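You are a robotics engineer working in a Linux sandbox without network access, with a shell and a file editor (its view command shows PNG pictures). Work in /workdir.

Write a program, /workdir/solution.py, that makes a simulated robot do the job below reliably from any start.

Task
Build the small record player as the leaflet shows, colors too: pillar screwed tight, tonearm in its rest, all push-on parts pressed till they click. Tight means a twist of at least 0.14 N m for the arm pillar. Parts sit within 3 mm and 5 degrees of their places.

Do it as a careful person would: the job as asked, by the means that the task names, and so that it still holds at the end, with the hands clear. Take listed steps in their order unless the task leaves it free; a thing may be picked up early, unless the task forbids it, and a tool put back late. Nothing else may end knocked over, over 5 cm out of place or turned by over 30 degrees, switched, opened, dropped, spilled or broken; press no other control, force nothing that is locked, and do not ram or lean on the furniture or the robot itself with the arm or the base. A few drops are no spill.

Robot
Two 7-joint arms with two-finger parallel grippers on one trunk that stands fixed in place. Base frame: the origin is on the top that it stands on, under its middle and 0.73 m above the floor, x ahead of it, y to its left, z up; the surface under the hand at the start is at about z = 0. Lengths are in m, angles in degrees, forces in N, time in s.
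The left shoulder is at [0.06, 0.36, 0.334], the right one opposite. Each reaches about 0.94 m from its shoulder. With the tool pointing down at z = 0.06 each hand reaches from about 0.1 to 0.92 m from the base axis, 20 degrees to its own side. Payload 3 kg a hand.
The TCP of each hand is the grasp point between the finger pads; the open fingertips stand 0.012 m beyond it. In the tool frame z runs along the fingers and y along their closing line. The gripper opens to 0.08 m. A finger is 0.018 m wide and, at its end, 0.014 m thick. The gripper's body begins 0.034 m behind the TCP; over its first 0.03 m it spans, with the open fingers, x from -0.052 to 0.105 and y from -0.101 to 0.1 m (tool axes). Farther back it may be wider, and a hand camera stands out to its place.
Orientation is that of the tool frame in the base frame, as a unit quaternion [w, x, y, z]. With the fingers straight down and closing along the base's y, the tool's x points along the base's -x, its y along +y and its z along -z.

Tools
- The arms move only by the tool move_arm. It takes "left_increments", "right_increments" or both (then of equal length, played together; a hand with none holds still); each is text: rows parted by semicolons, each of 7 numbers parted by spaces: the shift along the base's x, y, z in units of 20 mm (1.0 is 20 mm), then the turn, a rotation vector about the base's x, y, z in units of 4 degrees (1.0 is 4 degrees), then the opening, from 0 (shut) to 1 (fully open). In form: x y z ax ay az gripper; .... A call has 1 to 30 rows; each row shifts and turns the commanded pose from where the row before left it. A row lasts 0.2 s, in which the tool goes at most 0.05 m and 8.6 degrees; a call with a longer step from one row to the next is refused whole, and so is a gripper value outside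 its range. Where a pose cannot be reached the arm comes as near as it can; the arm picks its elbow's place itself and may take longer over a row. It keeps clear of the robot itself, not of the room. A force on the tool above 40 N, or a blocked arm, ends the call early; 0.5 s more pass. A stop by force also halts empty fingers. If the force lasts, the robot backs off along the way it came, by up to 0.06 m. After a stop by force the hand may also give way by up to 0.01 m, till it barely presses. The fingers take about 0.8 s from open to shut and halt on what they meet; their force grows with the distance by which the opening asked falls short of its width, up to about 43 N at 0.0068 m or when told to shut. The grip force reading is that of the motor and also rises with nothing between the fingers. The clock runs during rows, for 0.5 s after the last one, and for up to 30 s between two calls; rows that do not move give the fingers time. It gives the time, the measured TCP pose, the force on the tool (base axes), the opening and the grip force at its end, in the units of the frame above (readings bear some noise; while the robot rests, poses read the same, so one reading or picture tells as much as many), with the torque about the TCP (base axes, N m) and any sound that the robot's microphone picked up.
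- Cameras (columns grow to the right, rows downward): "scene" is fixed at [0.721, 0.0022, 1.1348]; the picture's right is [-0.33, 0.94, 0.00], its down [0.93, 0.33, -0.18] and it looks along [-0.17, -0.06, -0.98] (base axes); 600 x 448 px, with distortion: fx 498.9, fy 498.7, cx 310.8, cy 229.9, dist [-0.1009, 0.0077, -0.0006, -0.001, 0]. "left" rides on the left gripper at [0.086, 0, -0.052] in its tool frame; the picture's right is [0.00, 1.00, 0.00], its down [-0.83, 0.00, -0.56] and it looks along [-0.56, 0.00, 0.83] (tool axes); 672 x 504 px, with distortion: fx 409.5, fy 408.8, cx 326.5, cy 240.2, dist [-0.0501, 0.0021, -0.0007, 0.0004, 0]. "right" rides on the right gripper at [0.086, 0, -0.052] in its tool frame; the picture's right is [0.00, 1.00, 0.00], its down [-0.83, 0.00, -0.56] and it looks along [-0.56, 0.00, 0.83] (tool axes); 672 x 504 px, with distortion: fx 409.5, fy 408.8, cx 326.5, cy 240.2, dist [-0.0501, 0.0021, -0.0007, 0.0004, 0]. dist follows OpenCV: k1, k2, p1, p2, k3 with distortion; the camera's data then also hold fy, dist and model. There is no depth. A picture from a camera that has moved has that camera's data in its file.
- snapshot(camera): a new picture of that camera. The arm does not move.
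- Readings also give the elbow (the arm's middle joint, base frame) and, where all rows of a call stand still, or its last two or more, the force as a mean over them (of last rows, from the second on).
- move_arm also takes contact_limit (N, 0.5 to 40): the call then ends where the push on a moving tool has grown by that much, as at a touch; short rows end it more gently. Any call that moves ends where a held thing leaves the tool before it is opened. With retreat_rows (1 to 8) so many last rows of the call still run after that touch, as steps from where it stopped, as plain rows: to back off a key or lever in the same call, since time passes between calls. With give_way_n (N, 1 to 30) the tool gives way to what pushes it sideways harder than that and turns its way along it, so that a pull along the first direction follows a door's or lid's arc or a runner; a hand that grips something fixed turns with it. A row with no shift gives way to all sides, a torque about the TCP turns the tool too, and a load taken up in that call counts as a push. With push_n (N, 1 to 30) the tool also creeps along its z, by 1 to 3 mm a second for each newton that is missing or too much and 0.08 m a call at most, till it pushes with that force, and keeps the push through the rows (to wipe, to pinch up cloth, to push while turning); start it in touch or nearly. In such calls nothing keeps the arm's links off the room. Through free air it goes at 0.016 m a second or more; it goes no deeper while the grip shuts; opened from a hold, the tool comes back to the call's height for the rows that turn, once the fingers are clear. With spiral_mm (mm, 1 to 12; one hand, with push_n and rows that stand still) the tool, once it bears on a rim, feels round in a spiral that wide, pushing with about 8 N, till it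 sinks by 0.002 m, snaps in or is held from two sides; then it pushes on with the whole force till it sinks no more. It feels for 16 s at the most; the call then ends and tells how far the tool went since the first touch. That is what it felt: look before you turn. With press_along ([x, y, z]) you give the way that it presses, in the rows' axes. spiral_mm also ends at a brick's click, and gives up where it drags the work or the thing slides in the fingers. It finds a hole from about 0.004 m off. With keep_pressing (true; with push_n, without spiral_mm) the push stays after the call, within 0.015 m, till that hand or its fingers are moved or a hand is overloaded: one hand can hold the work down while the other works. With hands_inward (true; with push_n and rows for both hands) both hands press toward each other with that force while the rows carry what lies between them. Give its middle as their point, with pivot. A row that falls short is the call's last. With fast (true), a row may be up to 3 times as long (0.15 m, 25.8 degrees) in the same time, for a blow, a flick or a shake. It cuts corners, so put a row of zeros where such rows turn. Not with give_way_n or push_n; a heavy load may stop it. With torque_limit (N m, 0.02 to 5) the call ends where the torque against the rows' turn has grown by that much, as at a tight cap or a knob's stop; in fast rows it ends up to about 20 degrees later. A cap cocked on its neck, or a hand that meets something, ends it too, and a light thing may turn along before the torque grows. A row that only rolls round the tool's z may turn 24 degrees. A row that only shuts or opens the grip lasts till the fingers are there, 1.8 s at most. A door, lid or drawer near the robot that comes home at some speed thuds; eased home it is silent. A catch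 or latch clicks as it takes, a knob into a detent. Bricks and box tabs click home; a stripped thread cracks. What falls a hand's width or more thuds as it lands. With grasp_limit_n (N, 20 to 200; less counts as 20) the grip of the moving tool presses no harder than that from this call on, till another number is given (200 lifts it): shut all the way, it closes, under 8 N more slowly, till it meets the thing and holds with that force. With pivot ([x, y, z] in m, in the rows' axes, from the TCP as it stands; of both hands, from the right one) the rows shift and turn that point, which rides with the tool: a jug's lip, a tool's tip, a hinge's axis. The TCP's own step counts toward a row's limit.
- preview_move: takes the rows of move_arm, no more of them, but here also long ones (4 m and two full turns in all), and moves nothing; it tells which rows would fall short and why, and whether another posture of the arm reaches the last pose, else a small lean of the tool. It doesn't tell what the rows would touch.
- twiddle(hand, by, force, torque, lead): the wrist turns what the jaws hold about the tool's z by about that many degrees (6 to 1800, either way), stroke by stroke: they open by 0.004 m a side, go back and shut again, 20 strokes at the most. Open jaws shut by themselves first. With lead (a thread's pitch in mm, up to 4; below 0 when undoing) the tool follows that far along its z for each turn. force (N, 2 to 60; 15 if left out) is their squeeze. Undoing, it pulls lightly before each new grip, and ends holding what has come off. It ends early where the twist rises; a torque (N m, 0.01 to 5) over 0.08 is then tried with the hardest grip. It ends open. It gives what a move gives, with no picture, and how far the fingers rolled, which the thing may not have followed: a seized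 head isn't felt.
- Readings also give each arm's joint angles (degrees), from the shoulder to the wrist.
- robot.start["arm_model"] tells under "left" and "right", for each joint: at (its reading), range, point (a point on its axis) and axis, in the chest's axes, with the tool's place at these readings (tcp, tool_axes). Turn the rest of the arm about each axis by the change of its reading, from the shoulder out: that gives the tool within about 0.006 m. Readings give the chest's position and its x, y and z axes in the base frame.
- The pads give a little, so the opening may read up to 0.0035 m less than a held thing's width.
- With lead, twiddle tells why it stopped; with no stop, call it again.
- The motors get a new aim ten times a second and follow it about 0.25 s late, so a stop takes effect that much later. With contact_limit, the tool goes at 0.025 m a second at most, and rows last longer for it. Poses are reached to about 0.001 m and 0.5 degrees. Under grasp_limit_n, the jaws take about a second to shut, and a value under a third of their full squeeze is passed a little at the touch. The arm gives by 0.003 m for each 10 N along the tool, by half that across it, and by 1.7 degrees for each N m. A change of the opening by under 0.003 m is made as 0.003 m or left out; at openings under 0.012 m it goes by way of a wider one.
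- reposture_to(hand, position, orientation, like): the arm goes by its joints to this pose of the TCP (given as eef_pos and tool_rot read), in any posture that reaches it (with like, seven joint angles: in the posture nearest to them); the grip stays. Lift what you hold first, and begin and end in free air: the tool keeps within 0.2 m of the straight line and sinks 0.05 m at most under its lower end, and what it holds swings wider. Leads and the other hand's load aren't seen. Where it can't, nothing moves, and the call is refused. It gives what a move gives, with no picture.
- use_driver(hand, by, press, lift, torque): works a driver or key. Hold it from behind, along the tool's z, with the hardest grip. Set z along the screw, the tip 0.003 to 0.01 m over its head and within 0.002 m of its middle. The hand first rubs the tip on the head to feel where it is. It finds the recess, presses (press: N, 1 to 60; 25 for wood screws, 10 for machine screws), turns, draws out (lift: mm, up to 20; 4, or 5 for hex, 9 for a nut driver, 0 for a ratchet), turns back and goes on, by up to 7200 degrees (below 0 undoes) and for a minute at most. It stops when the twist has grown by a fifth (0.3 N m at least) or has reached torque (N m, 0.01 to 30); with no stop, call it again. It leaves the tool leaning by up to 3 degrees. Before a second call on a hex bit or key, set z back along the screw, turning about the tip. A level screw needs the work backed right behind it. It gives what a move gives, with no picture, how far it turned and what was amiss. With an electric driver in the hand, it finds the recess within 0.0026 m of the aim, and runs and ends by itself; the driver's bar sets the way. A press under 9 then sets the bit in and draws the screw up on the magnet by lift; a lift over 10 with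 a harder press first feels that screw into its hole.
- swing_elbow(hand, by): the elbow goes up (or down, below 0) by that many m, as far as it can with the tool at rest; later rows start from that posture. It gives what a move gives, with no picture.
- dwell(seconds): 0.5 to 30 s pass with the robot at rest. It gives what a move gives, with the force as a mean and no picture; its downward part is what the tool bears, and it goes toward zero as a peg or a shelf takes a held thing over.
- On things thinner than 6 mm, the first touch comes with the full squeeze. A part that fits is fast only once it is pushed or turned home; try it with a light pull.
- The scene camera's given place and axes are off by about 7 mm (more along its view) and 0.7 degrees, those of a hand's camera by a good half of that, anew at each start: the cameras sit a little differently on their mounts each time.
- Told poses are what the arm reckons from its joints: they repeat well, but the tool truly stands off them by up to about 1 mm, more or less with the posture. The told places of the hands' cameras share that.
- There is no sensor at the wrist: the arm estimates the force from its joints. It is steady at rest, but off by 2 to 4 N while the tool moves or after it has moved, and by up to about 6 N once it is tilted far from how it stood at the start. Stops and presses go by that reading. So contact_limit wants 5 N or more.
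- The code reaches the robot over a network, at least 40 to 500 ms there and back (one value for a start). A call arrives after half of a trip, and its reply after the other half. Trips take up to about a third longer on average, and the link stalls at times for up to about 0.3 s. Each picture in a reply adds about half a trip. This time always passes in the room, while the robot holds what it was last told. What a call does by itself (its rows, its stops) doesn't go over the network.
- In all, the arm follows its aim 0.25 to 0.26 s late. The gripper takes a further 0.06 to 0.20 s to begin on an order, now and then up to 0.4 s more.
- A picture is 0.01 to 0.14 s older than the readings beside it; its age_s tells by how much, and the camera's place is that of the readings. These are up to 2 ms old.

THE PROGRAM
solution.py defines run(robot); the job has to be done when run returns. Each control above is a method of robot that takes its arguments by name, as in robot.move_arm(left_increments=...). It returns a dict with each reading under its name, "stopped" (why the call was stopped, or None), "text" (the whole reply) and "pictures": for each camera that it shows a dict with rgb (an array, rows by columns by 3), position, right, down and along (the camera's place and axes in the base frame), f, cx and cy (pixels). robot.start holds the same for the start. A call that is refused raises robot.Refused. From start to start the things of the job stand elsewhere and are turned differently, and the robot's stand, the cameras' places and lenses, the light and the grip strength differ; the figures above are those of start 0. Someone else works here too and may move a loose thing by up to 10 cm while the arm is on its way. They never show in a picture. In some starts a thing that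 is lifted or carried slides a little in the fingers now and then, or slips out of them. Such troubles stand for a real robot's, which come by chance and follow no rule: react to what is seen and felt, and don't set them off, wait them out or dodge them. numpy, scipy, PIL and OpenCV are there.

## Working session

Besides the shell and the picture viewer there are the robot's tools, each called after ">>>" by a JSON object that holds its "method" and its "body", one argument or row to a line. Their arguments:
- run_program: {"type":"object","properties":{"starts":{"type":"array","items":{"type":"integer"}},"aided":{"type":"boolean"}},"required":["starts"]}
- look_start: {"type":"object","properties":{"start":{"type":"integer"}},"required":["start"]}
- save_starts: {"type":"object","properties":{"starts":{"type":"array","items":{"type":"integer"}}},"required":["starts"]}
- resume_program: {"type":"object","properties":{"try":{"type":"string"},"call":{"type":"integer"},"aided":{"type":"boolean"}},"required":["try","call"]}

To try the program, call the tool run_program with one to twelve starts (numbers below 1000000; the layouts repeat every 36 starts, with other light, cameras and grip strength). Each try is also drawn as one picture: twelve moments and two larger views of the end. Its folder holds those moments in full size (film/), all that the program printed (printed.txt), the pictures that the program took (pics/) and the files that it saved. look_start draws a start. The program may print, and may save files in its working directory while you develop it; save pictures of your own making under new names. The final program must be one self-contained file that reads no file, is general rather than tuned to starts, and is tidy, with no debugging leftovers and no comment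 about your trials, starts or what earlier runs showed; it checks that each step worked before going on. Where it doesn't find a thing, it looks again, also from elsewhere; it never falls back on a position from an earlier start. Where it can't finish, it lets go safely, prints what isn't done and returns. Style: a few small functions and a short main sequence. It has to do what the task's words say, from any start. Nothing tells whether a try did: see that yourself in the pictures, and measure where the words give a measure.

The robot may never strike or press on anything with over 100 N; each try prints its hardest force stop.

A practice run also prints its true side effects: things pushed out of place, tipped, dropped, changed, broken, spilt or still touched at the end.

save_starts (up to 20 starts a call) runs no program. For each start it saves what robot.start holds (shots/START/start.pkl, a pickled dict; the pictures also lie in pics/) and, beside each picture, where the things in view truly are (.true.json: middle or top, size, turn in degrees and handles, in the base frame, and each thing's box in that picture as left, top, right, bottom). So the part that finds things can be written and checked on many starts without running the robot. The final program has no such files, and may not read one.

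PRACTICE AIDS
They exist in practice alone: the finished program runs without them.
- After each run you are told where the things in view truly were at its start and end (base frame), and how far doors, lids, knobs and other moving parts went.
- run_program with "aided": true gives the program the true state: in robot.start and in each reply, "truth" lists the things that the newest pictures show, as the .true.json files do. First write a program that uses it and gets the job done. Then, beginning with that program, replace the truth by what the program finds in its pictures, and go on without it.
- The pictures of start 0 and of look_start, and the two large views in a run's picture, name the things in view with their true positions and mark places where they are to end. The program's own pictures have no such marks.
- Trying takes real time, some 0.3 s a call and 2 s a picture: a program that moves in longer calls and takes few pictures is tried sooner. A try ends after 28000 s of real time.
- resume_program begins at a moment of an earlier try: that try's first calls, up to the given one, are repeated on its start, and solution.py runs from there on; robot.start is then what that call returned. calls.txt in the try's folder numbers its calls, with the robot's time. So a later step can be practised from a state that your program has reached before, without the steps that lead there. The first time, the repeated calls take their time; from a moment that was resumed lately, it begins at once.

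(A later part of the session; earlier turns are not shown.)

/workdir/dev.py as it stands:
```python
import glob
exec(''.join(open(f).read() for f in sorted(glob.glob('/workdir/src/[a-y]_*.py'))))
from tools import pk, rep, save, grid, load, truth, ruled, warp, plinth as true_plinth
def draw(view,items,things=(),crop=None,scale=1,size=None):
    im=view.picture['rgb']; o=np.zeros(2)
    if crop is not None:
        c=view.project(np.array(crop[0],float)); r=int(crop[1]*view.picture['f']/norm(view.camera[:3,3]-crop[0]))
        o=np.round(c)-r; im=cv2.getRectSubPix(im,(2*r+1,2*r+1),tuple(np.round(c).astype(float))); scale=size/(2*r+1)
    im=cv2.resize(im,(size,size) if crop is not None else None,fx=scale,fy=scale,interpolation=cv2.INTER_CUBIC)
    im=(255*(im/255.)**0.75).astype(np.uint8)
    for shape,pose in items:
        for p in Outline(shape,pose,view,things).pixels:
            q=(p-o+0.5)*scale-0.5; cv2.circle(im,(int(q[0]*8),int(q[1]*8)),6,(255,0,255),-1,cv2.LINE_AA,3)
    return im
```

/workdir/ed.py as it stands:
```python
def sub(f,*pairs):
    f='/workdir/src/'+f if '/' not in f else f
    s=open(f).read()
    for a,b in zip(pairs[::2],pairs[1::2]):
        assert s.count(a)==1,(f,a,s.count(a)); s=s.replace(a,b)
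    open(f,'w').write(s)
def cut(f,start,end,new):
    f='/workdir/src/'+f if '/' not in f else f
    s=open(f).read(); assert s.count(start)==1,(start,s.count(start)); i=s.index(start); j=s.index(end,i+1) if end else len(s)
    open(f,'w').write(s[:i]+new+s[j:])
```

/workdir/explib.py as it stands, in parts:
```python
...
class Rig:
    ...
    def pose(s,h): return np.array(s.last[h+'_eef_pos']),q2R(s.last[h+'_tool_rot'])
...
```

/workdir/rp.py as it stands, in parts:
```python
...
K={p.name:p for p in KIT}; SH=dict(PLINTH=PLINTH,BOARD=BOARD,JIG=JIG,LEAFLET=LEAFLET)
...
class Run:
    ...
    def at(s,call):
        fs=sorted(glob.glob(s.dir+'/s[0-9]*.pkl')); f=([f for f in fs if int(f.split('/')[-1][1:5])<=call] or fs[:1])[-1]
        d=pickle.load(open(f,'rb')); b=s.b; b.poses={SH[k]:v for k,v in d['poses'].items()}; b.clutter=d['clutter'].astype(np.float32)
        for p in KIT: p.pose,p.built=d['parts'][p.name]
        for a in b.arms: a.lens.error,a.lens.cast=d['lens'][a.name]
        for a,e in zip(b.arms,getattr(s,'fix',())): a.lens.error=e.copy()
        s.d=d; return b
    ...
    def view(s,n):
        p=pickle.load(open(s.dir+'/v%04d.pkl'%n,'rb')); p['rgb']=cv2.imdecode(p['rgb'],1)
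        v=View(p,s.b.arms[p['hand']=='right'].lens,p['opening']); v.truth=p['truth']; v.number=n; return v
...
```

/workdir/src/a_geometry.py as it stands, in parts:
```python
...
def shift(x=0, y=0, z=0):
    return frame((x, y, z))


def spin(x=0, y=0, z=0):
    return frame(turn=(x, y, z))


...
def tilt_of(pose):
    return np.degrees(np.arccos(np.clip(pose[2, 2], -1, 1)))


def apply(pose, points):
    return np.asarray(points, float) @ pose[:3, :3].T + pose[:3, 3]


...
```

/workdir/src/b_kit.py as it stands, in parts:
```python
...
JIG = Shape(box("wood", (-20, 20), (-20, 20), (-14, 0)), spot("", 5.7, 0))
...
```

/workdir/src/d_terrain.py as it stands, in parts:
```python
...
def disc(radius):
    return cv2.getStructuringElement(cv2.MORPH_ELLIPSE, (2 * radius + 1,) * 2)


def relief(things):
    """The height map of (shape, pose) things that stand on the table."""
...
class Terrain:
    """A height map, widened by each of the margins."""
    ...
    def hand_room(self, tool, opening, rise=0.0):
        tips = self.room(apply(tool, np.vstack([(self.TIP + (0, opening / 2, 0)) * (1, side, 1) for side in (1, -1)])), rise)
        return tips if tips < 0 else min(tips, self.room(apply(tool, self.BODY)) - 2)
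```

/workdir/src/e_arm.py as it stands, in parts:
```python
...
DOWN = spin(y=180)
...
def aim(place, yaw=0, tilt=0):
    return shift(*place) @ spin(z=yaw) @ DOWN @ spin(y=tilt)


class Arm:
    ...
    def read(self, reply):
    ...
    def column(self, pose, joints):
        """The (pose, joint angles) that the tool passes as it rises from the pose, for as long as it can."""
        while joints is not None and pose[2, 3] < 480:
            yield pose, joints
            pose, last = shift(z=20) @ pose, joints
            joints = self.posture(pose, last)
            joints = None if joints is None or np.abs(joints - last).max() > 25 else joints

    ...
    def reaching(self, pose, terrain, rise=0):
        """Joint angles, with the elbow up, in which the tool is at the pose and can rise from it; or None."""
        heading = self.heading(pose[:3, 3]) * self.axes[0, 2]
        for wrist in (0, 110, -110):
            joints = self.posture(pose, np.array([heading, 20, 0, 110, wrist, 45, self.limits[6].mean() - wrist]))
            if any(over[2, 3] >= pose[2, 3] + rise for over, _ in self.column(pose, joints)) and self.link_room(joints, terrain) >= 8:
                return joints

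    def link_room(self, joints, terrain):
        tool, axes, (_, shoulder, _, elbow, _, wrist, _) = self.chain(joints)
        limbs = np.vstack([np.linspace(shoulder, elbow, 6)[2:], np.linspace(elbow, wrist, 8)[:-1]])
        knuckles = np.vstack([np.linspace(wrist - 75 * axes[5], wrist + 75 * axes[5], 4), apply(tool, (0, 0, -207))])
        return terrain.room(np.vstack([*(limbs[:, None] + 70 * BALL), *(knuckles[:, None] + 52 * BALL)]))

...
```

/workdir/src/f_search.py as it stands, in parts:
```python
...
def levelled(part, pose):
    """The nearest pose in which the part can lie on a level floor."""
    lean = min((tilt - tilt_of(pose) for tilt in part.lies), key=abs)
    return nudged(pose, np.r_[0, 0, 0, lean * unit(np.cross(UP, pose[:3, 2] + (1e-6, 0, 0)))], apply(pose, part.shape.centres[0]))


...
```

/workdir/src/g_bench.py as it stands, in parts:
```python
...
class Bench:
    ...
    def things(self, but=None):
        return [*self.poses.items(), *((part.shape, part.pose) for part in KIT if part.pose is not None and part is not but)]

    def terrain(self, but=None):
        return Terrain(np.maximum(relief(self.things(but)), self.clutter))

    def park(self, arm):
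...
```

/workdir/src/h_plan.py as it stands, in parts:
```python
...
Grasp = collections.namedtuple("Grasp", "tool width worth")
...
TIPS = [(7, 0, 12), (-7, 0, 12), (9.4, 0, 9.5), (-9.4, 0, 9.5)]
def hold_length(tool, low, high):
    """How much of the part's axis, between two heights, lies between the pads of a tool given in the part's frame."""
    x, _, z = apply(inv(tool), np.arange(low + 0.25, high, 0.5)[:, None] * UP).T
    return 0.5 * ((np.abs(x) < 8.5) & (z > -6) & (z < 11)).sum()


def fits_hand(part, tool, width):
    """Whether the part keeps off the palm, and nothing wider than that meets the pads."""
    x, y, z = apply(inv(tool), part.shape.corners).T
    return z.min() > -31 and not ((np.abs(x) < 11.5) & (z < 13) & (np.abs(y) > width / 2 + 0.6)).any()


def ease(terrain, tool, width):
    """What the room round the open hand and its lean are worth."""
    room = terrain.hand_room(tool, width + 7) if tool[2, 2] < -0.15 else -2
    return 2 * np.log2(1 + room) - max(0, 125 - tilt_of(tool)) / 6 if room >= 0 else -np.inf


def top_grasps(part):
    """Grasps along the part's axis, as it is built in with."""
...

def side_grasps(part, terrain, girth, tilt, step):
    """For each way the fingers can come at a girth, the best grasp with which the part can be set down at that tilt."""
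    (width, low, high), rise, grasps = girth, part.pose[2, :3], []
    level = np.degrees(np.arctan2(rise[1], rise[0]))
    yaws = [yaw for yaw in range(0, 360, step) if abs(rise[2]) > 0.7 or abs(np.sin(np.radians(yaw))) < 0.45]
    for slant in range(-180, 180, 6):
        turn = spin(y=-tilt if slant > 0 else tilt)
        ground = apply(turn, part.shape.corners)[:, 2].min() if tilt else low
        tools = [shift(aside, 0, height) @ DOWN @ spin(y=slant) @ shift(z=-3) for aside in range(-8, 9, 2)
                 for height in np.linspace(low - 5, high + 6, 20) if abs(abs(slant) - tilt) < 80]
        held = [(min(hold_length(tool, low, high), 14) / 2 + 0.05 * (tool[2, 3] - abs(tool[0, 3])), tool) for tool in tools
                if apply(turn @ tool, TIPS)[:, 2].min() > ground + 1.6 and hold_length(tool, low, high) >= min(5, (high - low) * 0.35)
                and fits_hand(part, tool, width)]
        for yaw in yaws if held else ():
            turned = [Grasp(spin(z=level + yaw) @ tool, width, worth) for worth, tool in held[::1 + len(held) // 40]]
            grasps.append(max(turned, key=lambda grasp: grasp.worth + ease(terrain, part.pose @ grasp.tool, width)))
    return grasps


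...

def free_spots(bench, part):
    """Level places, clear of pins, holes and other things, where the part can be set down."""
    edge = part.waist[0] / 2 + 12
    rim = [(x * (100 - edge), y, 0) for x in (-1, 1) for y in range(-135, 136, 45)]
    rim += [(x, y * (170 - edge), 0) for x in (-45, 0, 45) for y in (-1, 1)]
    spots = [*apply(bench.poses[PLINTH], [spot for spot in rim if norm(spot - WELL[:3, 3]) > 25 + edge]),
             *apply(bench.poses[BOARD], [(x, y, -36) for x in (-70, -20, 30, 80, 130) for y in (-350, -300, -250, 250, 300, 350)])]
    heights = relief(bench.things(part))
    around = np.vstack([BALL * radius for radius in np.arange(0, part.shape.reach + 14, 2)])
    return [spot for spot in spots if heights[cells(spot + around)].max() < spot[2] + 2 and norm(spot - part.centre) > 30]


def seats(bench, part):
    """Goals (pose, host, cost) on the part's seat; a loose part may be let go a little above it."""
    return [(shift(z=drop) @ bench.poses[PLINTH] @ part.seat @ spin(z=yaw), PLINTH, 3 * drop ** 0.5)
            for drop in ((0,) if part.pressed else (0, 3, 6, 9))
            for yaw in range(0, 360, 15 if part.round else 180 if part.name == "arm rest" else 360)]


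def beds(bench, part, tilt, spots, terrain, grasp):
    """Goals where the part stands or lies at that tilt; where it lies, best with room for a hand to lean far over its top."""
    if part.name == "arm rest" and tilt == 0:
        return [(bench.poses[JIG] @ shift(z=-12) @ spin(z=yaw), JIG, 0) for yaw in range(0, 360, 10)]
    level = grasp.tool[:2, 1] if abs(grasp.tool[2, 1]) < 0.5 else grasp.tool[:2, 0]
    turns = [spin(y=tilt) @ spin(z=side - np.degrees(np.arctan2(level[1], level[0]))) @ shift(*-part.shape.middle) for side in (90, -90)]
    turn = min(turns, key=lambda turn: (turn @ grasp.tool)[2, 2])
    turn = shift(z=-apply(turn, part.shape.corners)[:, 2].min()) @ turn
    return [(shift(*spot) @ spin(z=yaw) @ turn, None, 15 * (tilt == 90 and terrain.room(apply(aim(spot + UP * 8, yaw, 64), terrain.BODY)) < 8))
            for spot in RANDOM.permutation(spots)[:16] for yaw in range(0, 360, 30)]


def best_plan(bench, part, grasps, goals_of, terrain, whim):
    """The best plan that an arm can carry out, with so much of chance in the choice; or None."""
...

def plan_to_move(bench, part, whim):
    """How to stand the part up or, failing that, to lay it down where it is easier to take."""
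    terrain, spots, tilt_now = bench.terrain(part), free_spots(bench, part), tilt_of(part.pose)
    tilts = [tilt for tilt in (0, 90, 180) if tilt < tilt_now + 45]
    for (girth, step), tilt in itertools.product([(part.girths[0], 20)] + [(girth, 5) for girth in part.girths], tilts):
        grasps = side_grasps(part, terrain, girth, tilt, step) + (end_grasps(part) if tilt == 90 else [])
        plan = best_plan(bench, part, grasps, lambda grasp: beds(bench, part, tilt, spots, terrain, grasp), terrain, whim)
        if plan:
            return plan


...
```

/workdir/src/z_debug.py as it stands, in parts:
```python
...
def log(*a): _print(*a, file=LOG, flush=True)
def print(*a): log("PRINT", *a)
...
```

View /workdir/tmp/a.png

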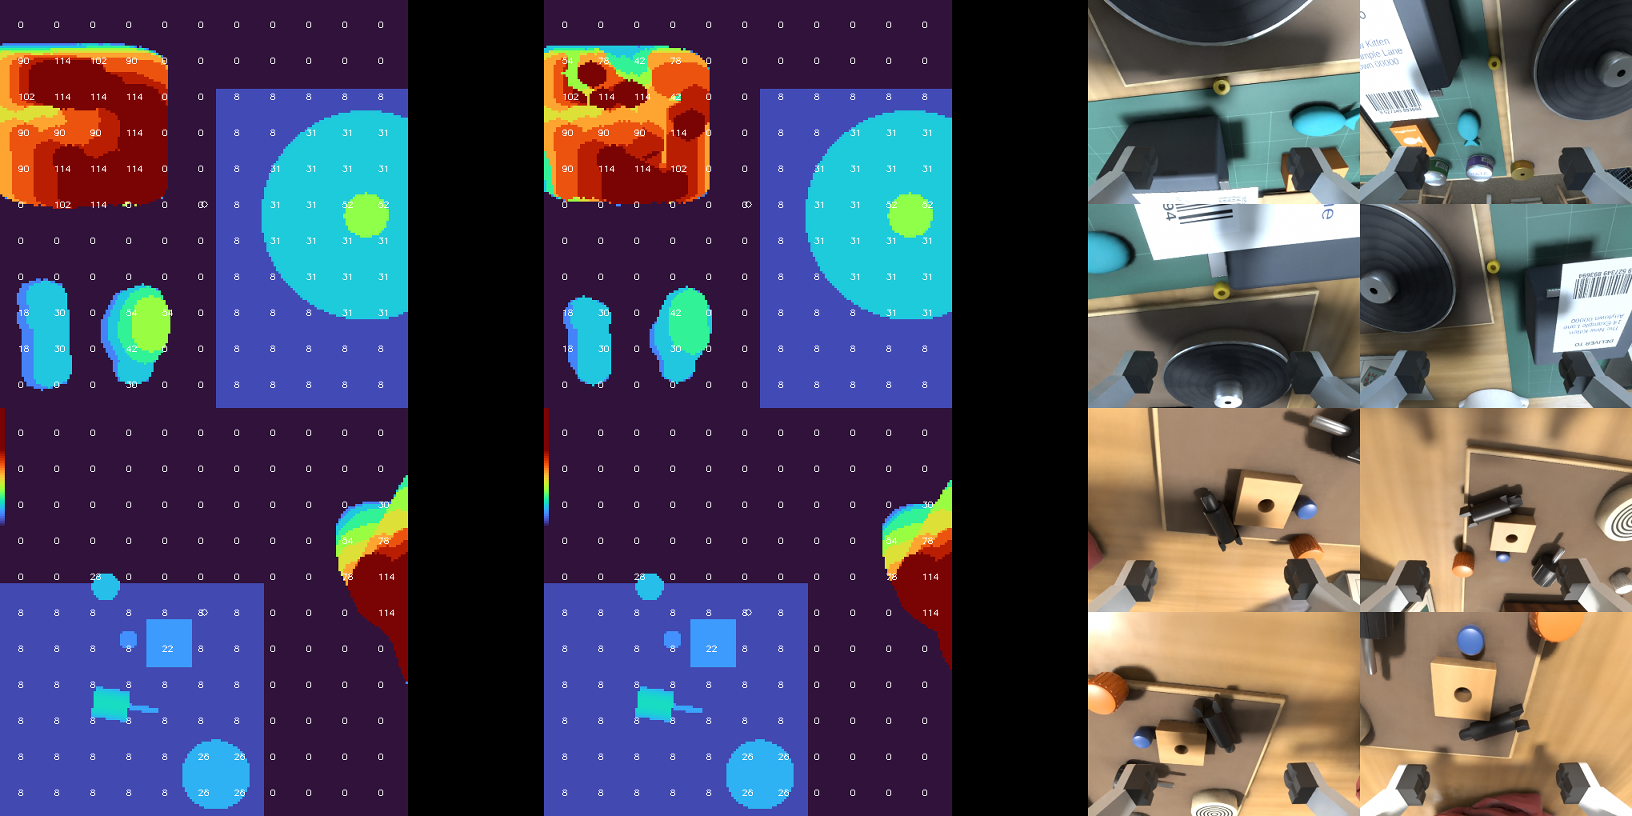

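```bash
cd /workdir && export OMP_NUM_THREADS=1 OPENBLAS_NUM_THREADS=1 && cat > t1.py <<'EOF'
from ed import *
cut('h_plan.py','def side_grasps(','def free_spots(','''def side_grasps(part, terrain, girth, tilt):
    """For each way the fingers can come at a girth, the best grasp with which the part can be set down at that tilt."""
    (width, low, high), rise, grasps = girth, part.pose[2, :3], []
    level = np.degrees(np.arctan2(rise[1], rise[0]))
    yaws = range(0, 360, 15) if abs(rise[2]) > 0.7 else [side + roll for side in (0, 180) for roll in (-26, -17, -8, 0, 8, 17, 26)]
    for slant in (slant for slant in range(-180, 180, 6) if abs(abs(slant) - tilt) < 80):
        turn = spin(y=-tilt if slant > 0 else tilt)
        ground = apply(turn, part.shape.corners)[:, 2].min() if tilt else low
        tools = [shift(aside, 0, height) @ DOWN @ spin(y=slant) @ shift(z=-3)
                 for aside in range(-8, 9, 2) for height in np.linspace(low - 5, high + 6, 20)]
        held = [(min(hold_length(tool, low, high), 14) / 2 + 0.05 * (tool[2, 3] - abs(tool[0, 3])) - 4 * (width < 10), tool) for tool in tools
                if apply(turn @ tool, TIPS)[:, 2].min() > ground + 1.6 and hold_length(tool, low, high) >= min(5, (high - low) * 0.35)
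                and fits_hand(part, tool, width)]
        for yaw in yaws if held else ():
            turned = [Grasp(spin(z=level + yaw) @ tool, width, worth) for worth, tool in held[::1 + len(held) // 40]]
            grasps.append(max(turned, key=lambda grasp: grasp.worth + ease(terrain, part.pose @ grasp.tool, width)))
    return grasps


def pinches(part):
    """Grasps from above that close across a solid of the part from any side, even though the part may turn in them."""
    axis = part.pose[:2, 2 if 45 < tilt_of(part.pose) < 135 else 0]
    centres = apply(part.pose, [corners.mean(0) for _, corners in part.shape.solids if np.ptp(corners[:, 2]) > 3])
    for centre, yaw, lean, aside, rise in itertools.product(centres, range(0, 360, 15), (-20, 0, 20), (-5, 0, 5), (6, 8.5)):
        tool = inv(part.pose) @ aim(centre, yaw + np.degrees(np.arctan2(axis[1], axis[0])), lean) @ shift(aside, 0, -rise)
        x, y, z = apply(inv(tool), part.shape.points).T
        x, y, clear = x[(np.abs(x) < 9.4) & (z < 11)], y[(np.abs(x) < 9.4) & (z < 11)], z.min() > -31
        if clear and len(y) > 20 and np.ptp(y) < 66:
            skew = abs(x[y > y.max() - 0.7].mean() - x[y < y.min() + 0.7].mean())
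            yield Grasp(tool @ shift(y=(y.max() + y.min()) / 2), np.ptp(y), 3 - skew - abs(aside) / 3 - np.ptp(y) / 7 - rise / 3)


''')
cut('h_plan.py','    level = grasp.tool[:2, 1]','    turn = shift(z=-apply','''    turn = spin(y=tilt) @ spin(z=-np.degrees(np.arctan2(grasp.tool[1, 2], grasp.tool[0, 2]))) @ shift(*-part.shape.middle)
''')
cut('h_plan.py','def plan_to_move(',None,'''def plan_to_move(bench, part, terrain, whim):
    """How to stand the part up or, failing that, to lay it down where it is easier to take."""
    spots, now = free_spots(bench, part), round(tilt_of(levelled(part, part.pose)))
    for tilt in (tilt for tilt in part.lies if tilt <= now):
        grasps = [grasp for girth in part.girths for grasp in side_grasps(part, terrain, girth, tilt)]
        grasps += pinches(part) if tilt == now else []
        plan = best_plan(bench, part, grasps, lambda grasp: beds(bench, part, tilt, spots, terrain, grasp), terrain, whim)
        if plan:
            return plan


def plan_for(bench, part, whim=0, seating=True):
    """How to build the part in or else to move it; if need be, closer to things whose size is only roughly known."""
    goals, grasps = seats(bench, part), top_grasps(part) if seating else []
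    for terrain in (bench.terrain(part), bench.terrain(part, bold=True)):
        plan = best_plan(bench, part, grasps, lambda grasp: goals, terrain, whim) or plan_to_move(bench, part, terrain, whim)
        if plan:
            return plan
''')
sub('g_bench.py','''    def terrain(self, but=None):
        return Terrain(np.maximum(relief(self.things(but)), self.clutter))
''','''    def terrain(self, but=None, bold=False):
        clutter = np.interp(cv2.erode(self.clutter, disc(4)), (0, 78, 114), (0, 42, 90)) if bold else self.clutter
        return Terrain(np.maximum(relief(self.things(but)), clutter.astype(np.float32)))
''')
EOF
python t1.py; timeout 560 python t_plan.py 49 60 62 68 37 38 40 44 46 39
```

```text
49 31s  [pulley 71: r_25>6 r-4,22 w5 r|36>54 r22,12 w5] [rest 90: l|48>42 r2,6 w7] [pillar 89: l|41>48 r12,12 w8] [knob 90: l|14>77 r14,6 w7]
60 36s  [pulley 89: r_14>11 r-2,22 w4 r|41>48 r12,22 w5] [rest 90: l|48>41 r6,6 w5] [pillar 89: l|25>65 r6,12 w7]
68 31s  [pulley 89: r|11>77 r0,2 w3] [rest 86: l_0>3 r12,22 w-5 l|30>59 r12,12 w7] [pillar 89: l|25>65 r12,8 w8]
62 43s  [pulley 90: r_19>0 r-2,22 w-3 r|54>36 r22,22 w3] [rest 89: l_5>5 r14,4 w-1 l|48>42 r12,22 w5] [pillar 90: l|36>54 r6,22 w5]
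37 35s  [pulley 162: r_9>78 r0,2 w3 l|12>77 r22,6 w7] [platter 4: r|26>30 r22,22 w9] [rest 109: l_16>18 r2,12 w8 l|54>36 r8,12 w7] [pillar 89: l|20>77 r2,2 w4]
38 34s  [pulley 89: r|11>77 r2,6 w7] [rest 89: l_0>0 r4,22 w-4 l|42>47 r12,22 w7] [pillar 90: l|14>77 r2,4 w8] [speaker 62: l_39>40 r12,22 w6 l=61>0 r0,6 w-1]
44 32s  [pulley 89: r_0>0 r0,22 w-5 r|36>54 r22,22 w5] [rest 89: l_10>6 r8,8 w-2 l|42>47 r4,22 w5] [pillar 89: l|29>65 r12,22 w5]
40 45s  [pulley 90: r|12>77 r12,6 w7] [cap 164: rv15>0 r-4,6 w3 r_24>65 r6,12 w1 r_12>12 r22,22 w5 r|65>24 r6,22 w2] [rest 89: l|47>41 r2,2 w5] [pillar 89: l|41>48 r12,12 w8]
46 31s  [pulley 90: r|25>65 r6,12 w3] [rest 90: l_19>19 r4,22 w-4 l|54>35 r8,12 w7] [pillar 89: l|36>54 r6,22 w5]
39 27s  [pulley 89: r|11>77 r0,6 w7] [rest 87: l_19>22 r12,22 w-1 l|36>54 r14,12 w8] [pillar 89: l|20>77 r0,12 w5]
```

```bash
cd /workdir && export OMP_NUM_THREADS=1 OPENBLAS_NUM_THREADS=1 && W=220 ./lg 014_start76 "arm rest" | head -30; sed -n '1,3p' runs/014_start76/calls.txt | cut -c1-400; grep -h "^locate" runs/01[34]*/log.txt | awk '{print $3}' | sort -n | head -14 | tr '\n' ' '; grep -h "^seat_error" runs/01[34]*/log.txt | awk '{print $3}' | sort -n | head -14 | tr '\n' ' '
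```

```text
==== arm rest #351 wall 1696
locate fit 1.08 [328.7 337.9 16.2] t90 y103 TRUE d[-0.9 0.3 0.8] t90 y104.0
plan_for left step lean 48>42 room 2,2 worth 6.8 grasp [-7.9 1.1 29.2] goal [398.1 319.5 10.3] t0 y20
 #365 l move {'cl': 9} p[357.2 344.8 23.9] w25.1 F[1.8 -0.6 -1.2] Tz-0.21 
 #366 l move p[357. 345.1 23.9] w15.1 F[-0.1 1.5 -0.2] Tz-0.10 
seen_in_hand v367 change [0. -0.6 1.3][-0. -1.3 -2.] fit 1.15 TRUE d[-1.3 0.5 0.7] t90 y105.0
 #372 l move {'cl': 7} p[356.7 345. 26.4] w15.1 F[1.3 1.2 -1.7] Tz-0.09 row 11: CONTACT
PRINT Trying again: there is no free way for the left arm
 #374 l move {'cl': 7} p[357.2 345.2 23.9] w15.1 F[1.8 0.2 0.1] Tz-0.19 row 3: CONTACT
locate fit 1.08 [328.9 337. 16.4] t90 y104 TRUE d[-0.9 0.6 0.5] t90 y105.0
plan_for left step lean 48>42 room 2,2 worth 6.8 grasp [-7.9 1.2 29.2] goal [398.1 319.5 10.3] t0 y-60
 #390 l move {'cl': 9} p[357. 344.5 24.7] w25.0 F[0. -0.6 -1.6] Tz-0.19 
 #391 l move p[356.9 344.6 24.7] w15.1 F[0. -0.1 -1.5] Tz-0.21 
seen_in_hand v392 change [-0.5 -0.7 1.6][-0.1 -2. -2.4] fit 1.16 TRUE d[-1.6 -0. 0.4] t90 y107.0
seen_in_hand v396 change [1.2 0.1 -0.8][0. 2.3 0.3] fit 1.22 TRUE d[-0.9 1.4 0.4] t1 y31.0
slide 0.28
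refit 1 [-0.5 -1.1 -0.][0. -0. -0.1]
 #398 l move {'cl': 7} p[394.6 326.4 51.7] w15.1 F[0.2 -1.1 -0.3] Tz0.05 row 7: CONTACT
 #399 l move {'push_n': 10, 'spiral_mm': 4} p[393.8 326.9 40.7] w15.0 F[-0.5 -0.1 1.9] Tz0.12 went: [-0.0009, 0.0002, -0.0106] / row 10: it sank and bears again, or is held from two sides
locate fit 1.01 [397.4 318.9 10.4] t0 y-59 TRUE d[-1.3 0. 0.6] t0 y31.0
plan_for left FINAL lean 0>0 room 22,12 worth 3.8 grasp [0. 0. 59.4] goal [537.3 55.9 32.6] t0 y-180
 #416 l move {'cl': 9} p[397.4 319.1 69.8] w33.5 F[1. 0.4 -1.1] Tz-0.10 
 #417 l move p[397.4 319.1 69.8] w18.1 F[1.1 0.4 -1.] Tz-0.10 
seen_in_hand v418 change [0.7 -0.2 -0.7][0.3 -0.3 -1.4] fit 0.89 TRUE d[-1.3 1.5 0.6] t1 y31.0
seen_in_hand v422 change [-0.3 -0.1 0.4][0.2 0.3 0.4] fit 0.91 TRUE d[-1.2 1.3 0.] t1 y-90.0
slide 0.09
refit 1 [-0. -1.1 -0.][-0. 0. 0.]
insert to [537.2 54.9 92.1]
 #424 l move {'cl': 7} p[536.8 55. 92.9] w18.1 F[-0.4 0.2 1.6] Tz-0.02 row 11: CONTACT
 #425 l move {'cl': 16} p[537. 54.7 92.9] w18.1 F[-1.4 0.7 2.] Tz-0.08 row 11: CONTACT
1 1.8 s reposture_to
2 2.0 s snapshot
3 4.3 s reposture_to
0.80 0.80 0.81 0.81 0.82 0.83 0.84 0.89 0.92 0.93 0.96 0.97 1.01 1.01 0.04 0.31 0.32 0.89 0.90 0.93 0.94 0.94 0.96 1.00 1.00 1.01 1.05 1.09 
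```

```bash
cd /workdir && export OMP_NUM_THREADS=1 OPENBLAS_NUM_THREADS=1 && grep -n -E "^(====|locate fit 0\.|seat_error fit 0\.[0-8])" runs/01[34]*/log.txt | grep -B1 -v "====" | grep -v "^--" | cut -c1-150 | sed 's/runs.//; s/log.txt:[0-9]*://' | head -60; cat > t2.py <<'EOF'
from rp import *
R=Run('014_start76'); b=R.at(366); p=K['arm rest']; arm=b.arms[0]; ter=b.terrain(p)
v=R.view(367); held=inv(v.tool)@p.pose; goal=b.poses[JIG]@shift(z=-12)@spin(z=20); tool=goal@inv(held)
arm.tool=v.tool; arm.joints=arm.reaching(v.tool,ter); arm.load=apply(held,p.shape.corners); arm.opening=15
print(arm.joints, arm.limits.T)
for name,P in (('start',arm.tool),('goal',tool)):
    for pose,j in arm.column(P,arm.reaching(P,ter,60)): print(name,pose[2,3].round(),j.round(),ter.hand_room(pose,15,1),arm.link_room(j,ter))
EOF
python t2.py
```

```text
013_start0/==== motor pulley #102 wall 362
013_start0/locate fit 0.96 [ 511.2 -200.    62.3] t180 y93 TRUE d[-0.2 -0.   0.6] t180 y-105.0 (1s)
013_start0/==== record weight #324 wall 920
013_start0/seat_error fit 0.32 [0.  0.3 4. ][ 1.2  0.8 -0.9] TRUE d[ -0.1  -0.1 -25.1] t0 y-85.0 (1s)
013_start0/==== arm rest #366 wall 1012
013_start0/locate fit 0.89 [517.2 -52.6  52.4] t90 y88 TRUE d[-0.2 -0.4  0.5] t90 y88.0 (3s)
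013_start0/locate fit 0.80 [517.4 -54.1  52.6] t90 y89 TRUE d[-0.4 -0.7  0.2] t90 y89.0 (3s)
013_start43/==== record weight #419 wall 1157
013_start43/seat_error fit 0.31 [-0.2  0.1  3.6][0.1 1.3 0.1] TRUE d[ -1.9   0.7 -26.3] t0 y-10.0 (1s)
013_start43/==== arm rest #461 wall 1250
013_start43/locate fit 0.93 [399.6 374.1  16.2] t90 y146 TRUE d[1.  0.5 0.8] t90 y147.0 (3s)
013_start43/==== counterweight #892 wall 2534
013_start43/seat_error fit 0.04 [-0.6  0.2  6.6][-0.6 -0.6  0. ] TRUE d[  1.5  -0.5 -34. ] t0 y-25.0 (1s)
014_start81/==== arm rest #330 wall 1843
014_start81/locate fit 0.92 [396.9 319.   10.6] t0 y-104 TRUE d[ 0.1 -0.   0.4] t0 y-14.0 (2s)
014_start81/seat_error fit 0.89 [ 0.  -0.   0.4][ 0.   0.1 -1. ] TRUE d[-0.3  0.1  0.1] t0 y89.0 (1s)
014_start81/==== arm pillar #399 wall 2076
014_start81/locate fit 0.97 [590.1  44.7  45.5] t0 y-11 TRUE d[-0.1  0.3 -0.2] t0 y22.0 (3s)
014_start82/==== motor pulley #72 wall 904
014_start82/locate fit 0.80 [ 671.2 -232.6   29.4] t37 y-130 TRUE d[-188.9  191.    15.5] t90 y68.0 (2s)
014_start82/locate fit 0.83 [ 663.1 -239.4   26.2] t0 y-3 TRUE d[-185.1  194.4   16.8] t90 y68.0 (2s)
014_start82/locate fit 0.84 [ 661.9 -239.7   26.1] t0 y-2 TRUE d[-183.9  194.7   16.9] t90 y68.0 (2s)
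014_start82/locate fit 0.82 [ 664.1 -241.4   25.9] t0 y2 TRUE d[-186.1  196.4   17.1] t90 y68.0 (2s)
014_start82/locate fit 0.81 [ 663.7 -241.7   26.1] t0 y-1 TRUE d[-185.7  196.7   16.9] t90 y68.0 (2s)
014_start82/locate fit 0.81 [ 661.6 -239.9   25.8] t0 y-0 TRUE d[-183.6  194.9   17.2] t90 y68.0 (2s)
[ -1.11  26.46  -0.79 139.43  10.82  61.83   3.07] [[-164.  -99. -164.    6. -164.  -33. -209.]
 [ 164.   99.  164.  174.  164.  179.  119.]]
start 24.0 [ -1.  26.  -1. 139.  11.  62.   3.] 0 24
start 44.0 [ -1.  23.  -1. 140.  10.  64.   4.] 8 24
start 64.0 [ -1.  20.  -1. 141.  10.  67.   4.] 12 24
start 84.0 [ -1.  16.  -1. 142.  10.  69.   5.] 12 24
start 104.0 [ -1.  13.  -1. 142.  10.  72.   5.] 12 24
start 124.0 [ -1.  10.  -1. 142.   9.  75.   5.] 12 24
start 144.0 [ -1.   7.  -1. 142.   9.  78.   6.] 22 24
start 164.0 [ -2.   5.  -1. 142.   9.  81.   6.] 22 24
start 184.0 [ -2.   2.  -1. 142.   9.  84.   7.] 22 24
start 204.0 [ -2.  -1.  -1. 141.   9.  87.   7.] 22 24
start 224.0 [ -2.  -3.  -1. 140.   8.  90.   8.] 22 24
start 244.0 [ -2.  -5.  -1. 139.   8.  93.   8.] 22 24
start 264.0 [ -2.  -7.  -1. 138.   8.  96.   9.] 22 24
start 284.0 [ -2.  -9.  -1. 137.   8.  99.   9.] 22 24
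start 304.0 [ -2. -10.  -1. 135.   8. 102.   9.] 22 24
start 324.0 [ -2. -12.  -1. 134.   8. 105.  10.] 22 24
start 344.0 [ -2. -13.  -1. 132.   8. 108.  10.] 22 24
start 364.0 [ -2. -14.  -1. 130.   8. 111.  11.] 22 24
start 384.0 [ -2. -14.  -1. 127.   9. 114.  11.] 22 24
start 404.0 [ -2. -15.  -1. 125.   9. 117.  12.] 22 24
start 424.0 [ -2. -15.  -1. 123.   9. 120.  12.] 22 24
start 444.0 [ -2. -16.  -2. 120.   9. 123.  12.] 22 24
start 464.0 [ -2. -16.  -2. 117.   9. 126.  13.] 22 24
```

```bash
cd /workdir; python - <<'EOF'
import glob,re
for f in sorted(glob.glob('runs/01[34]*/log.txt')):
    L=open(f).read().split('\n'); sec=''; tgt=None
    for i,l in enumerate(L):
        if l.startswith('===='): sec=l[5:].split('#')[0]
        if "'contact_limit': 9" in l and 'stopped' in l: print(f[5:16],sec,'PICK',re.sub(r'\s+',' ',l)[:130])
        if 'spiral' in l: print(f[5:16],sec,'SPIRAL',re.sub(r'.*first touch','',re.sub(r'\s+',' ',l))[:150])
        if l.startswith('PRINT'): print(f[5:16],sec,l[:100])
EOF
```

```text
013_start0/ bearing bush  SPIRAL : [0.0001, -0.001, 0.0] / stopped in row 10 (right hand): it sank and bears again, or is held from two sides; the commanded pose is now the measured o
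013_start0/ motor pulley  PRINT Not done: motor pulley
013_start0/ idler cap  PRINT Not done: idler cap
013_start0/ platter  PRINT Trying again: the fingers did not get the platter
013_start0/ platter  PRINT Trying again: the fingers did not get the platter
013_start0/ platter  PRINT Trying again: the fingers did not get the platter
013_start0/ platter  PRINT Trying again: the fingers did not get the platter
013_start0/ platter  PRINT Trying again: the fingers did not get the platter
013_start0/ platter  PRINT Trying again: the fingers did not get the platter
013_start0/ platter  PRINT Not done: platter
013_start0/ record weight  PRINT Not done: record weight
013_start0/ arm rest  PICK  #384 l move {'contact_limit': 9} p[487.7 377.1 23.1] w53.0 F[-0.1 -0.7 1.9] Tz0.15 stopped in row 8 (left hand): the force on the
013_start0/ arm rest  PRINT Trying again: the hand met something on its way to the arm rest
013_start0/ arm rest  PICK  #403 l move {'contact_limit': 9} p[485.8 374.1 23.6] w53.2 F[ 1.1 -2.3 2.6] Tz0.24 stopped in row 10 (left hand): the force on th
013_start0/ arm rest  PRINT Trying again: the hand met something on its way to the arm rest
013_start0/ arm rest  PICK  #422 l move {'contact_limit': 9} p[484.7 376.1 24.8] w53.0 F[-1.2 -2. 0.6] Tz0.04 stopped in row 9 (left hand): the force on the 
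013_start0/ arm rest  PRINT Trying again: the hand met something on its way to the arm rest
013_start0/ arm rest  PRINT Trying again: the fingers did not get the arm rest
013_start0/ arm rest  PRINT Trying again: the fingers did not get the arm rest
013_start0/ arm rest  PRINT Not done: arm rest
013_start43 bearing bush  SPIRAL : [0.0, -0.0008, 0.0] / stopped in row 10 (right hand): it sank and bears again, or is held from two sides; the commanded pose is now the measured one
013_start43 motor pulley  PRINT Trying again: the motor pulley has moved
013_start43 motor pulley  PRINT Trying again: the motor pulley is not where it was
013_start43 motor pulley  SPIRAL : [-0.0017, -0.0003, -0.0122] / stopped in row 10 (right hand): it sank and bears again, or is held from two sides; the commanded pose is now the meas
013_start43 idler wheel  SPIRAL : [-0.0004, -0.001, -0.0141] / stopped in row 10 (right hand): it sank and bears again, or is held from two sides; the commanded pose is now the measu
013_start43 platter  PRINT Trying again: the fingers did not get the platter
013_start43 platter  PRINT Trying again: the fingers did not get the platter
013_start43 platter  PRINT Trying again: the fingers did not get the platter
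013_start43 platter  PRINT Trying again: the fingers did not get the platter
013_start43 platter  PRINT Trying again: the fingers did not get the platter
013_start43 platter  PRINT Trying again: the fingers did not get the platter
013_start43 platter  PRINT Not done: platter
013_start43 record weight  PRINT Not done: record weight
013_start43 arm rest  PRINT Trying again: the arm rest is not where it was
013_start43 arm rest  PRINT Not done: arm rest
013_start43 arm pillar  SPIRAL : [-0.003, -0.0004, -0.0001]
013_start43 tonearm  PICK  #795 l move {'contact_limit': 9} p[404. 221.7 31.8] w35.0 F[-0.3 -0.5 0.2] Tz0.01 stopped in row 10 (left hand): the force on the
013_start43 tonearm  PRINT Trying again: the hand met something on its way to the tonearm
013_start43 tonearm  PICK  #814 l move {'contact_limit': 9} p[403.4 221.6 32.3] w35.0 F[-0.4 -0.1 1.7] Tz-0.07 stopped in row 9 (left hand): the force on th
013_start43 tonearm  PRINT Trying again: the hand met something on its way to the tonearm
013_start43 tonearm  PICK  #833 l move {'contact_limit': 9} p[402.7 221.6 32.6] w35.3 F[-1.9 -0.9 0.2] Tz0.08 stopped in row 9 (left hand): the force on the
013_start43 tonearm  PRINT Trying again: the hand met something on its way to the tonearm
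013_start43 tonearm  PICK  #852 l move {'contact_limit': 9} p[402.1 222.1 32.9] w35.0 F[-0.2 -0.5 -1.3] Tz-0.12 stopped in row 9 (left hand): the force on t
013_start43 tonearm  PRINT Trying again: the hand met something on its way to the tonearm
013_start43 tonearm  PICK  #871 l move {'contact_limit': 9} p[405.3 221.2 32.1] w35.0 F[-1.5 0.1 0.1] Tz-0.07 stopped in row 9 (left hand): the force on the
013_start43 tonearm  PRINT Trying again: the hand met something on its way to the tonearm
013_start43 tonearm  PICK  #890 l move {'contact_limit': 9} p[404. 221.9 31.9] w35.3 F[ 0.1 -0.3 -0.3] Tz0.10 stopped in row 9 (left hand): the force on the
013_start43 tonearm  PRINT Trying again: the hand met something on its way to the tonearm
013_start43 tonearm  PRINT Not done: tonearm
013_start43 counterweight  PRINT Not done: counterweight
013_start43 orange knob  SPIRAL : [-0.0006, -0.0004, 0.0001] / stopped in row 10 (left hand): it sank and bears again, or is held from two sides; the commanded pose is now the measur
014_start76 idler wheel  SPIRAL : [0.0003, -0.0008, -0.0142] / stopped in row 10 (right hand): it sank and bears again, or is held from two sides; the commanded pose is now the measu
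014_start76 idler cap  PRINT Trying again: there is no way to take the idler cap
014_start76 idler cap  PRINT Trying again: there is no way to take the idler cap
014_start76 idler cap  PRINT Trying again: there is no way to take the idler cap
014_start76 idler cap  PRINT Trying again: there is no way to take the idler cap
014_start76 idler cap  PRINT Trying again: there is no way to take the idler cap
014_start76 idler cap  PRINT Trying again: there is no way to take the idler cap
014_start76 idler cap  PRINT Trying again: there is no way to take the idler cap
014_start76 idler cap  PRINT Trying again: there is no way to take the idler cap
014_start76 idler cap  PRINT Not done: idler cap
014_start76 record weight  SPIRAL : [-0.0003, -0.0006, -0.0022] / stopped in row 10 (right hand): it sank and bears again, or is held from two sides; the commanded pose is now the meas
014_start76 arm rest  PRINT Trying again: there is no free way for the left arm
014_start76 arm rest  SPIRAL : [-0.0009, 0.0002, -0.0106] / stopped in row 10 (left hand): it sank and bears again, or is held from two sides; the commanded pose is now the measur
014_start81 motor pulley  SPIRAL : [-0.0004, -0.0009, 0.0001] / stopped in row 10 (right hand): it sank and bears again, or is held from two sides; the commanded pose is now the measu
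014_start81 idler cap  SPIRAL : [0.0, -0.001, 0.0002] / stopped in row 10 (right hand): it sank and bears again, or is held from two sides; the commanded pose is now the measured o
014_start81 platter  PRINT Trying again: the platter slid in the fingers
014_start81 platter  SPIRAL : [-0.0003, -0.0007, 0.0] / stopped in row 10 (right hand): it sank and bears again, or is held from two sides; the commanded pose is now the measured
014_start81 record weight  SPIRAL : [-0.0004, -0.0005, -0.0008] / stopped in row 10 (right hand): it sank and bears again, or is held from two sides; the commanded pose is now the meas
014_start81 arm rest  PRINT Trying again: the arm rest is not where it was
014_start81 grille  PRINT Trying again: the grille is not where it was
014_start81 grille  PRINT Trying again: the grille is not where it was
014_start81 grille  PRINT Trying again: the grille is not where it was
014_start81 grille  PRINT Trying again: the grille is not where it was
014_start81 grille  PRINT Not done: grille
014_start82 bearing bush  SPIRAL : [-0.0003, -0.0008, -0.0004] / stopped in row 10 (right hand): it sank and bears again, or is held from two sides; the commanded pose is now the meas
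014_start82 motor pulley  PRINT Trying again: the right arm did not get where it was sent: stopped (right hand): the held thin
014_start82 motor pulley  PRINT Trying again: the motor pulley is not where it was
014_start82 motor pulley  PRINT Trying again: the fingers did not get the motor pulley
014_start82 motor pulley  PRINT Trying again: the fingers did not get the motor pulley
014_start82 motor pulley  PRINT Trying again: the fingers did not get the motor pulley
014_start82 motor pulley  PRINT Trying again: the fingers did not get the motor pulley
014_start82 motor pulley  PRINT Trying again: the fingers did not get the motor pulley
014_start82 motor pulley  PRINT Trying again: the fingers did not get the motor pulley
014_start82 motor pulley  PRINT Not done: motor pulley
014_start82 record weight  SPIRAL : [0.0003, -0.002, -0.0057] / stopped in row 10 (right hand): it sank and bears again, or is held from two sides; the commanded pose is now the measur
014_start82 arm rest  PRINT Trying again: there is no way to take the arm rest
014_start82 arm rest  PRINT Trying again: there is no way to take the arm rest
014_start82 arm rest  PRINT Trying again: there is no way to take the arm rest
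014_start82 arm rest  PRINT Trying again: there is no way to take the arm rest
014_start82 arm rest  PRINT Trying again: there is no way to take the arm rest
014_start82 arm rest  PRINT Trying again: there is no way to take the arm rest
014_start82 arm rest  PRINT Trying again: there is no way to take the arm rest
014_start82 arm rest  PRINT Trying again: there is no way to take the arm rest
014_start82 arm rest  PRINT Not done: arm rest
014_start82 arm pillar  PRINT Trying again: the arm pillar slid in the fingers
014_start82 arm pillar  SPIRAL : [-0.0023, -0.0002, -0.0004]
014_start82 arm pillar  PRINT Not done: tonearm
014_start82 arm pillar  PRINT Not done: counterweight
014_start82 arm pillar  PRINT Not done: pivot cap
014_start82 orange knob  SPIRAL : [-0.0011, -0.0007, -0.0109] / stopped in row 10 (right hand): it sank and bears again, or is held from two sides; the commanded pose is now the meas
```

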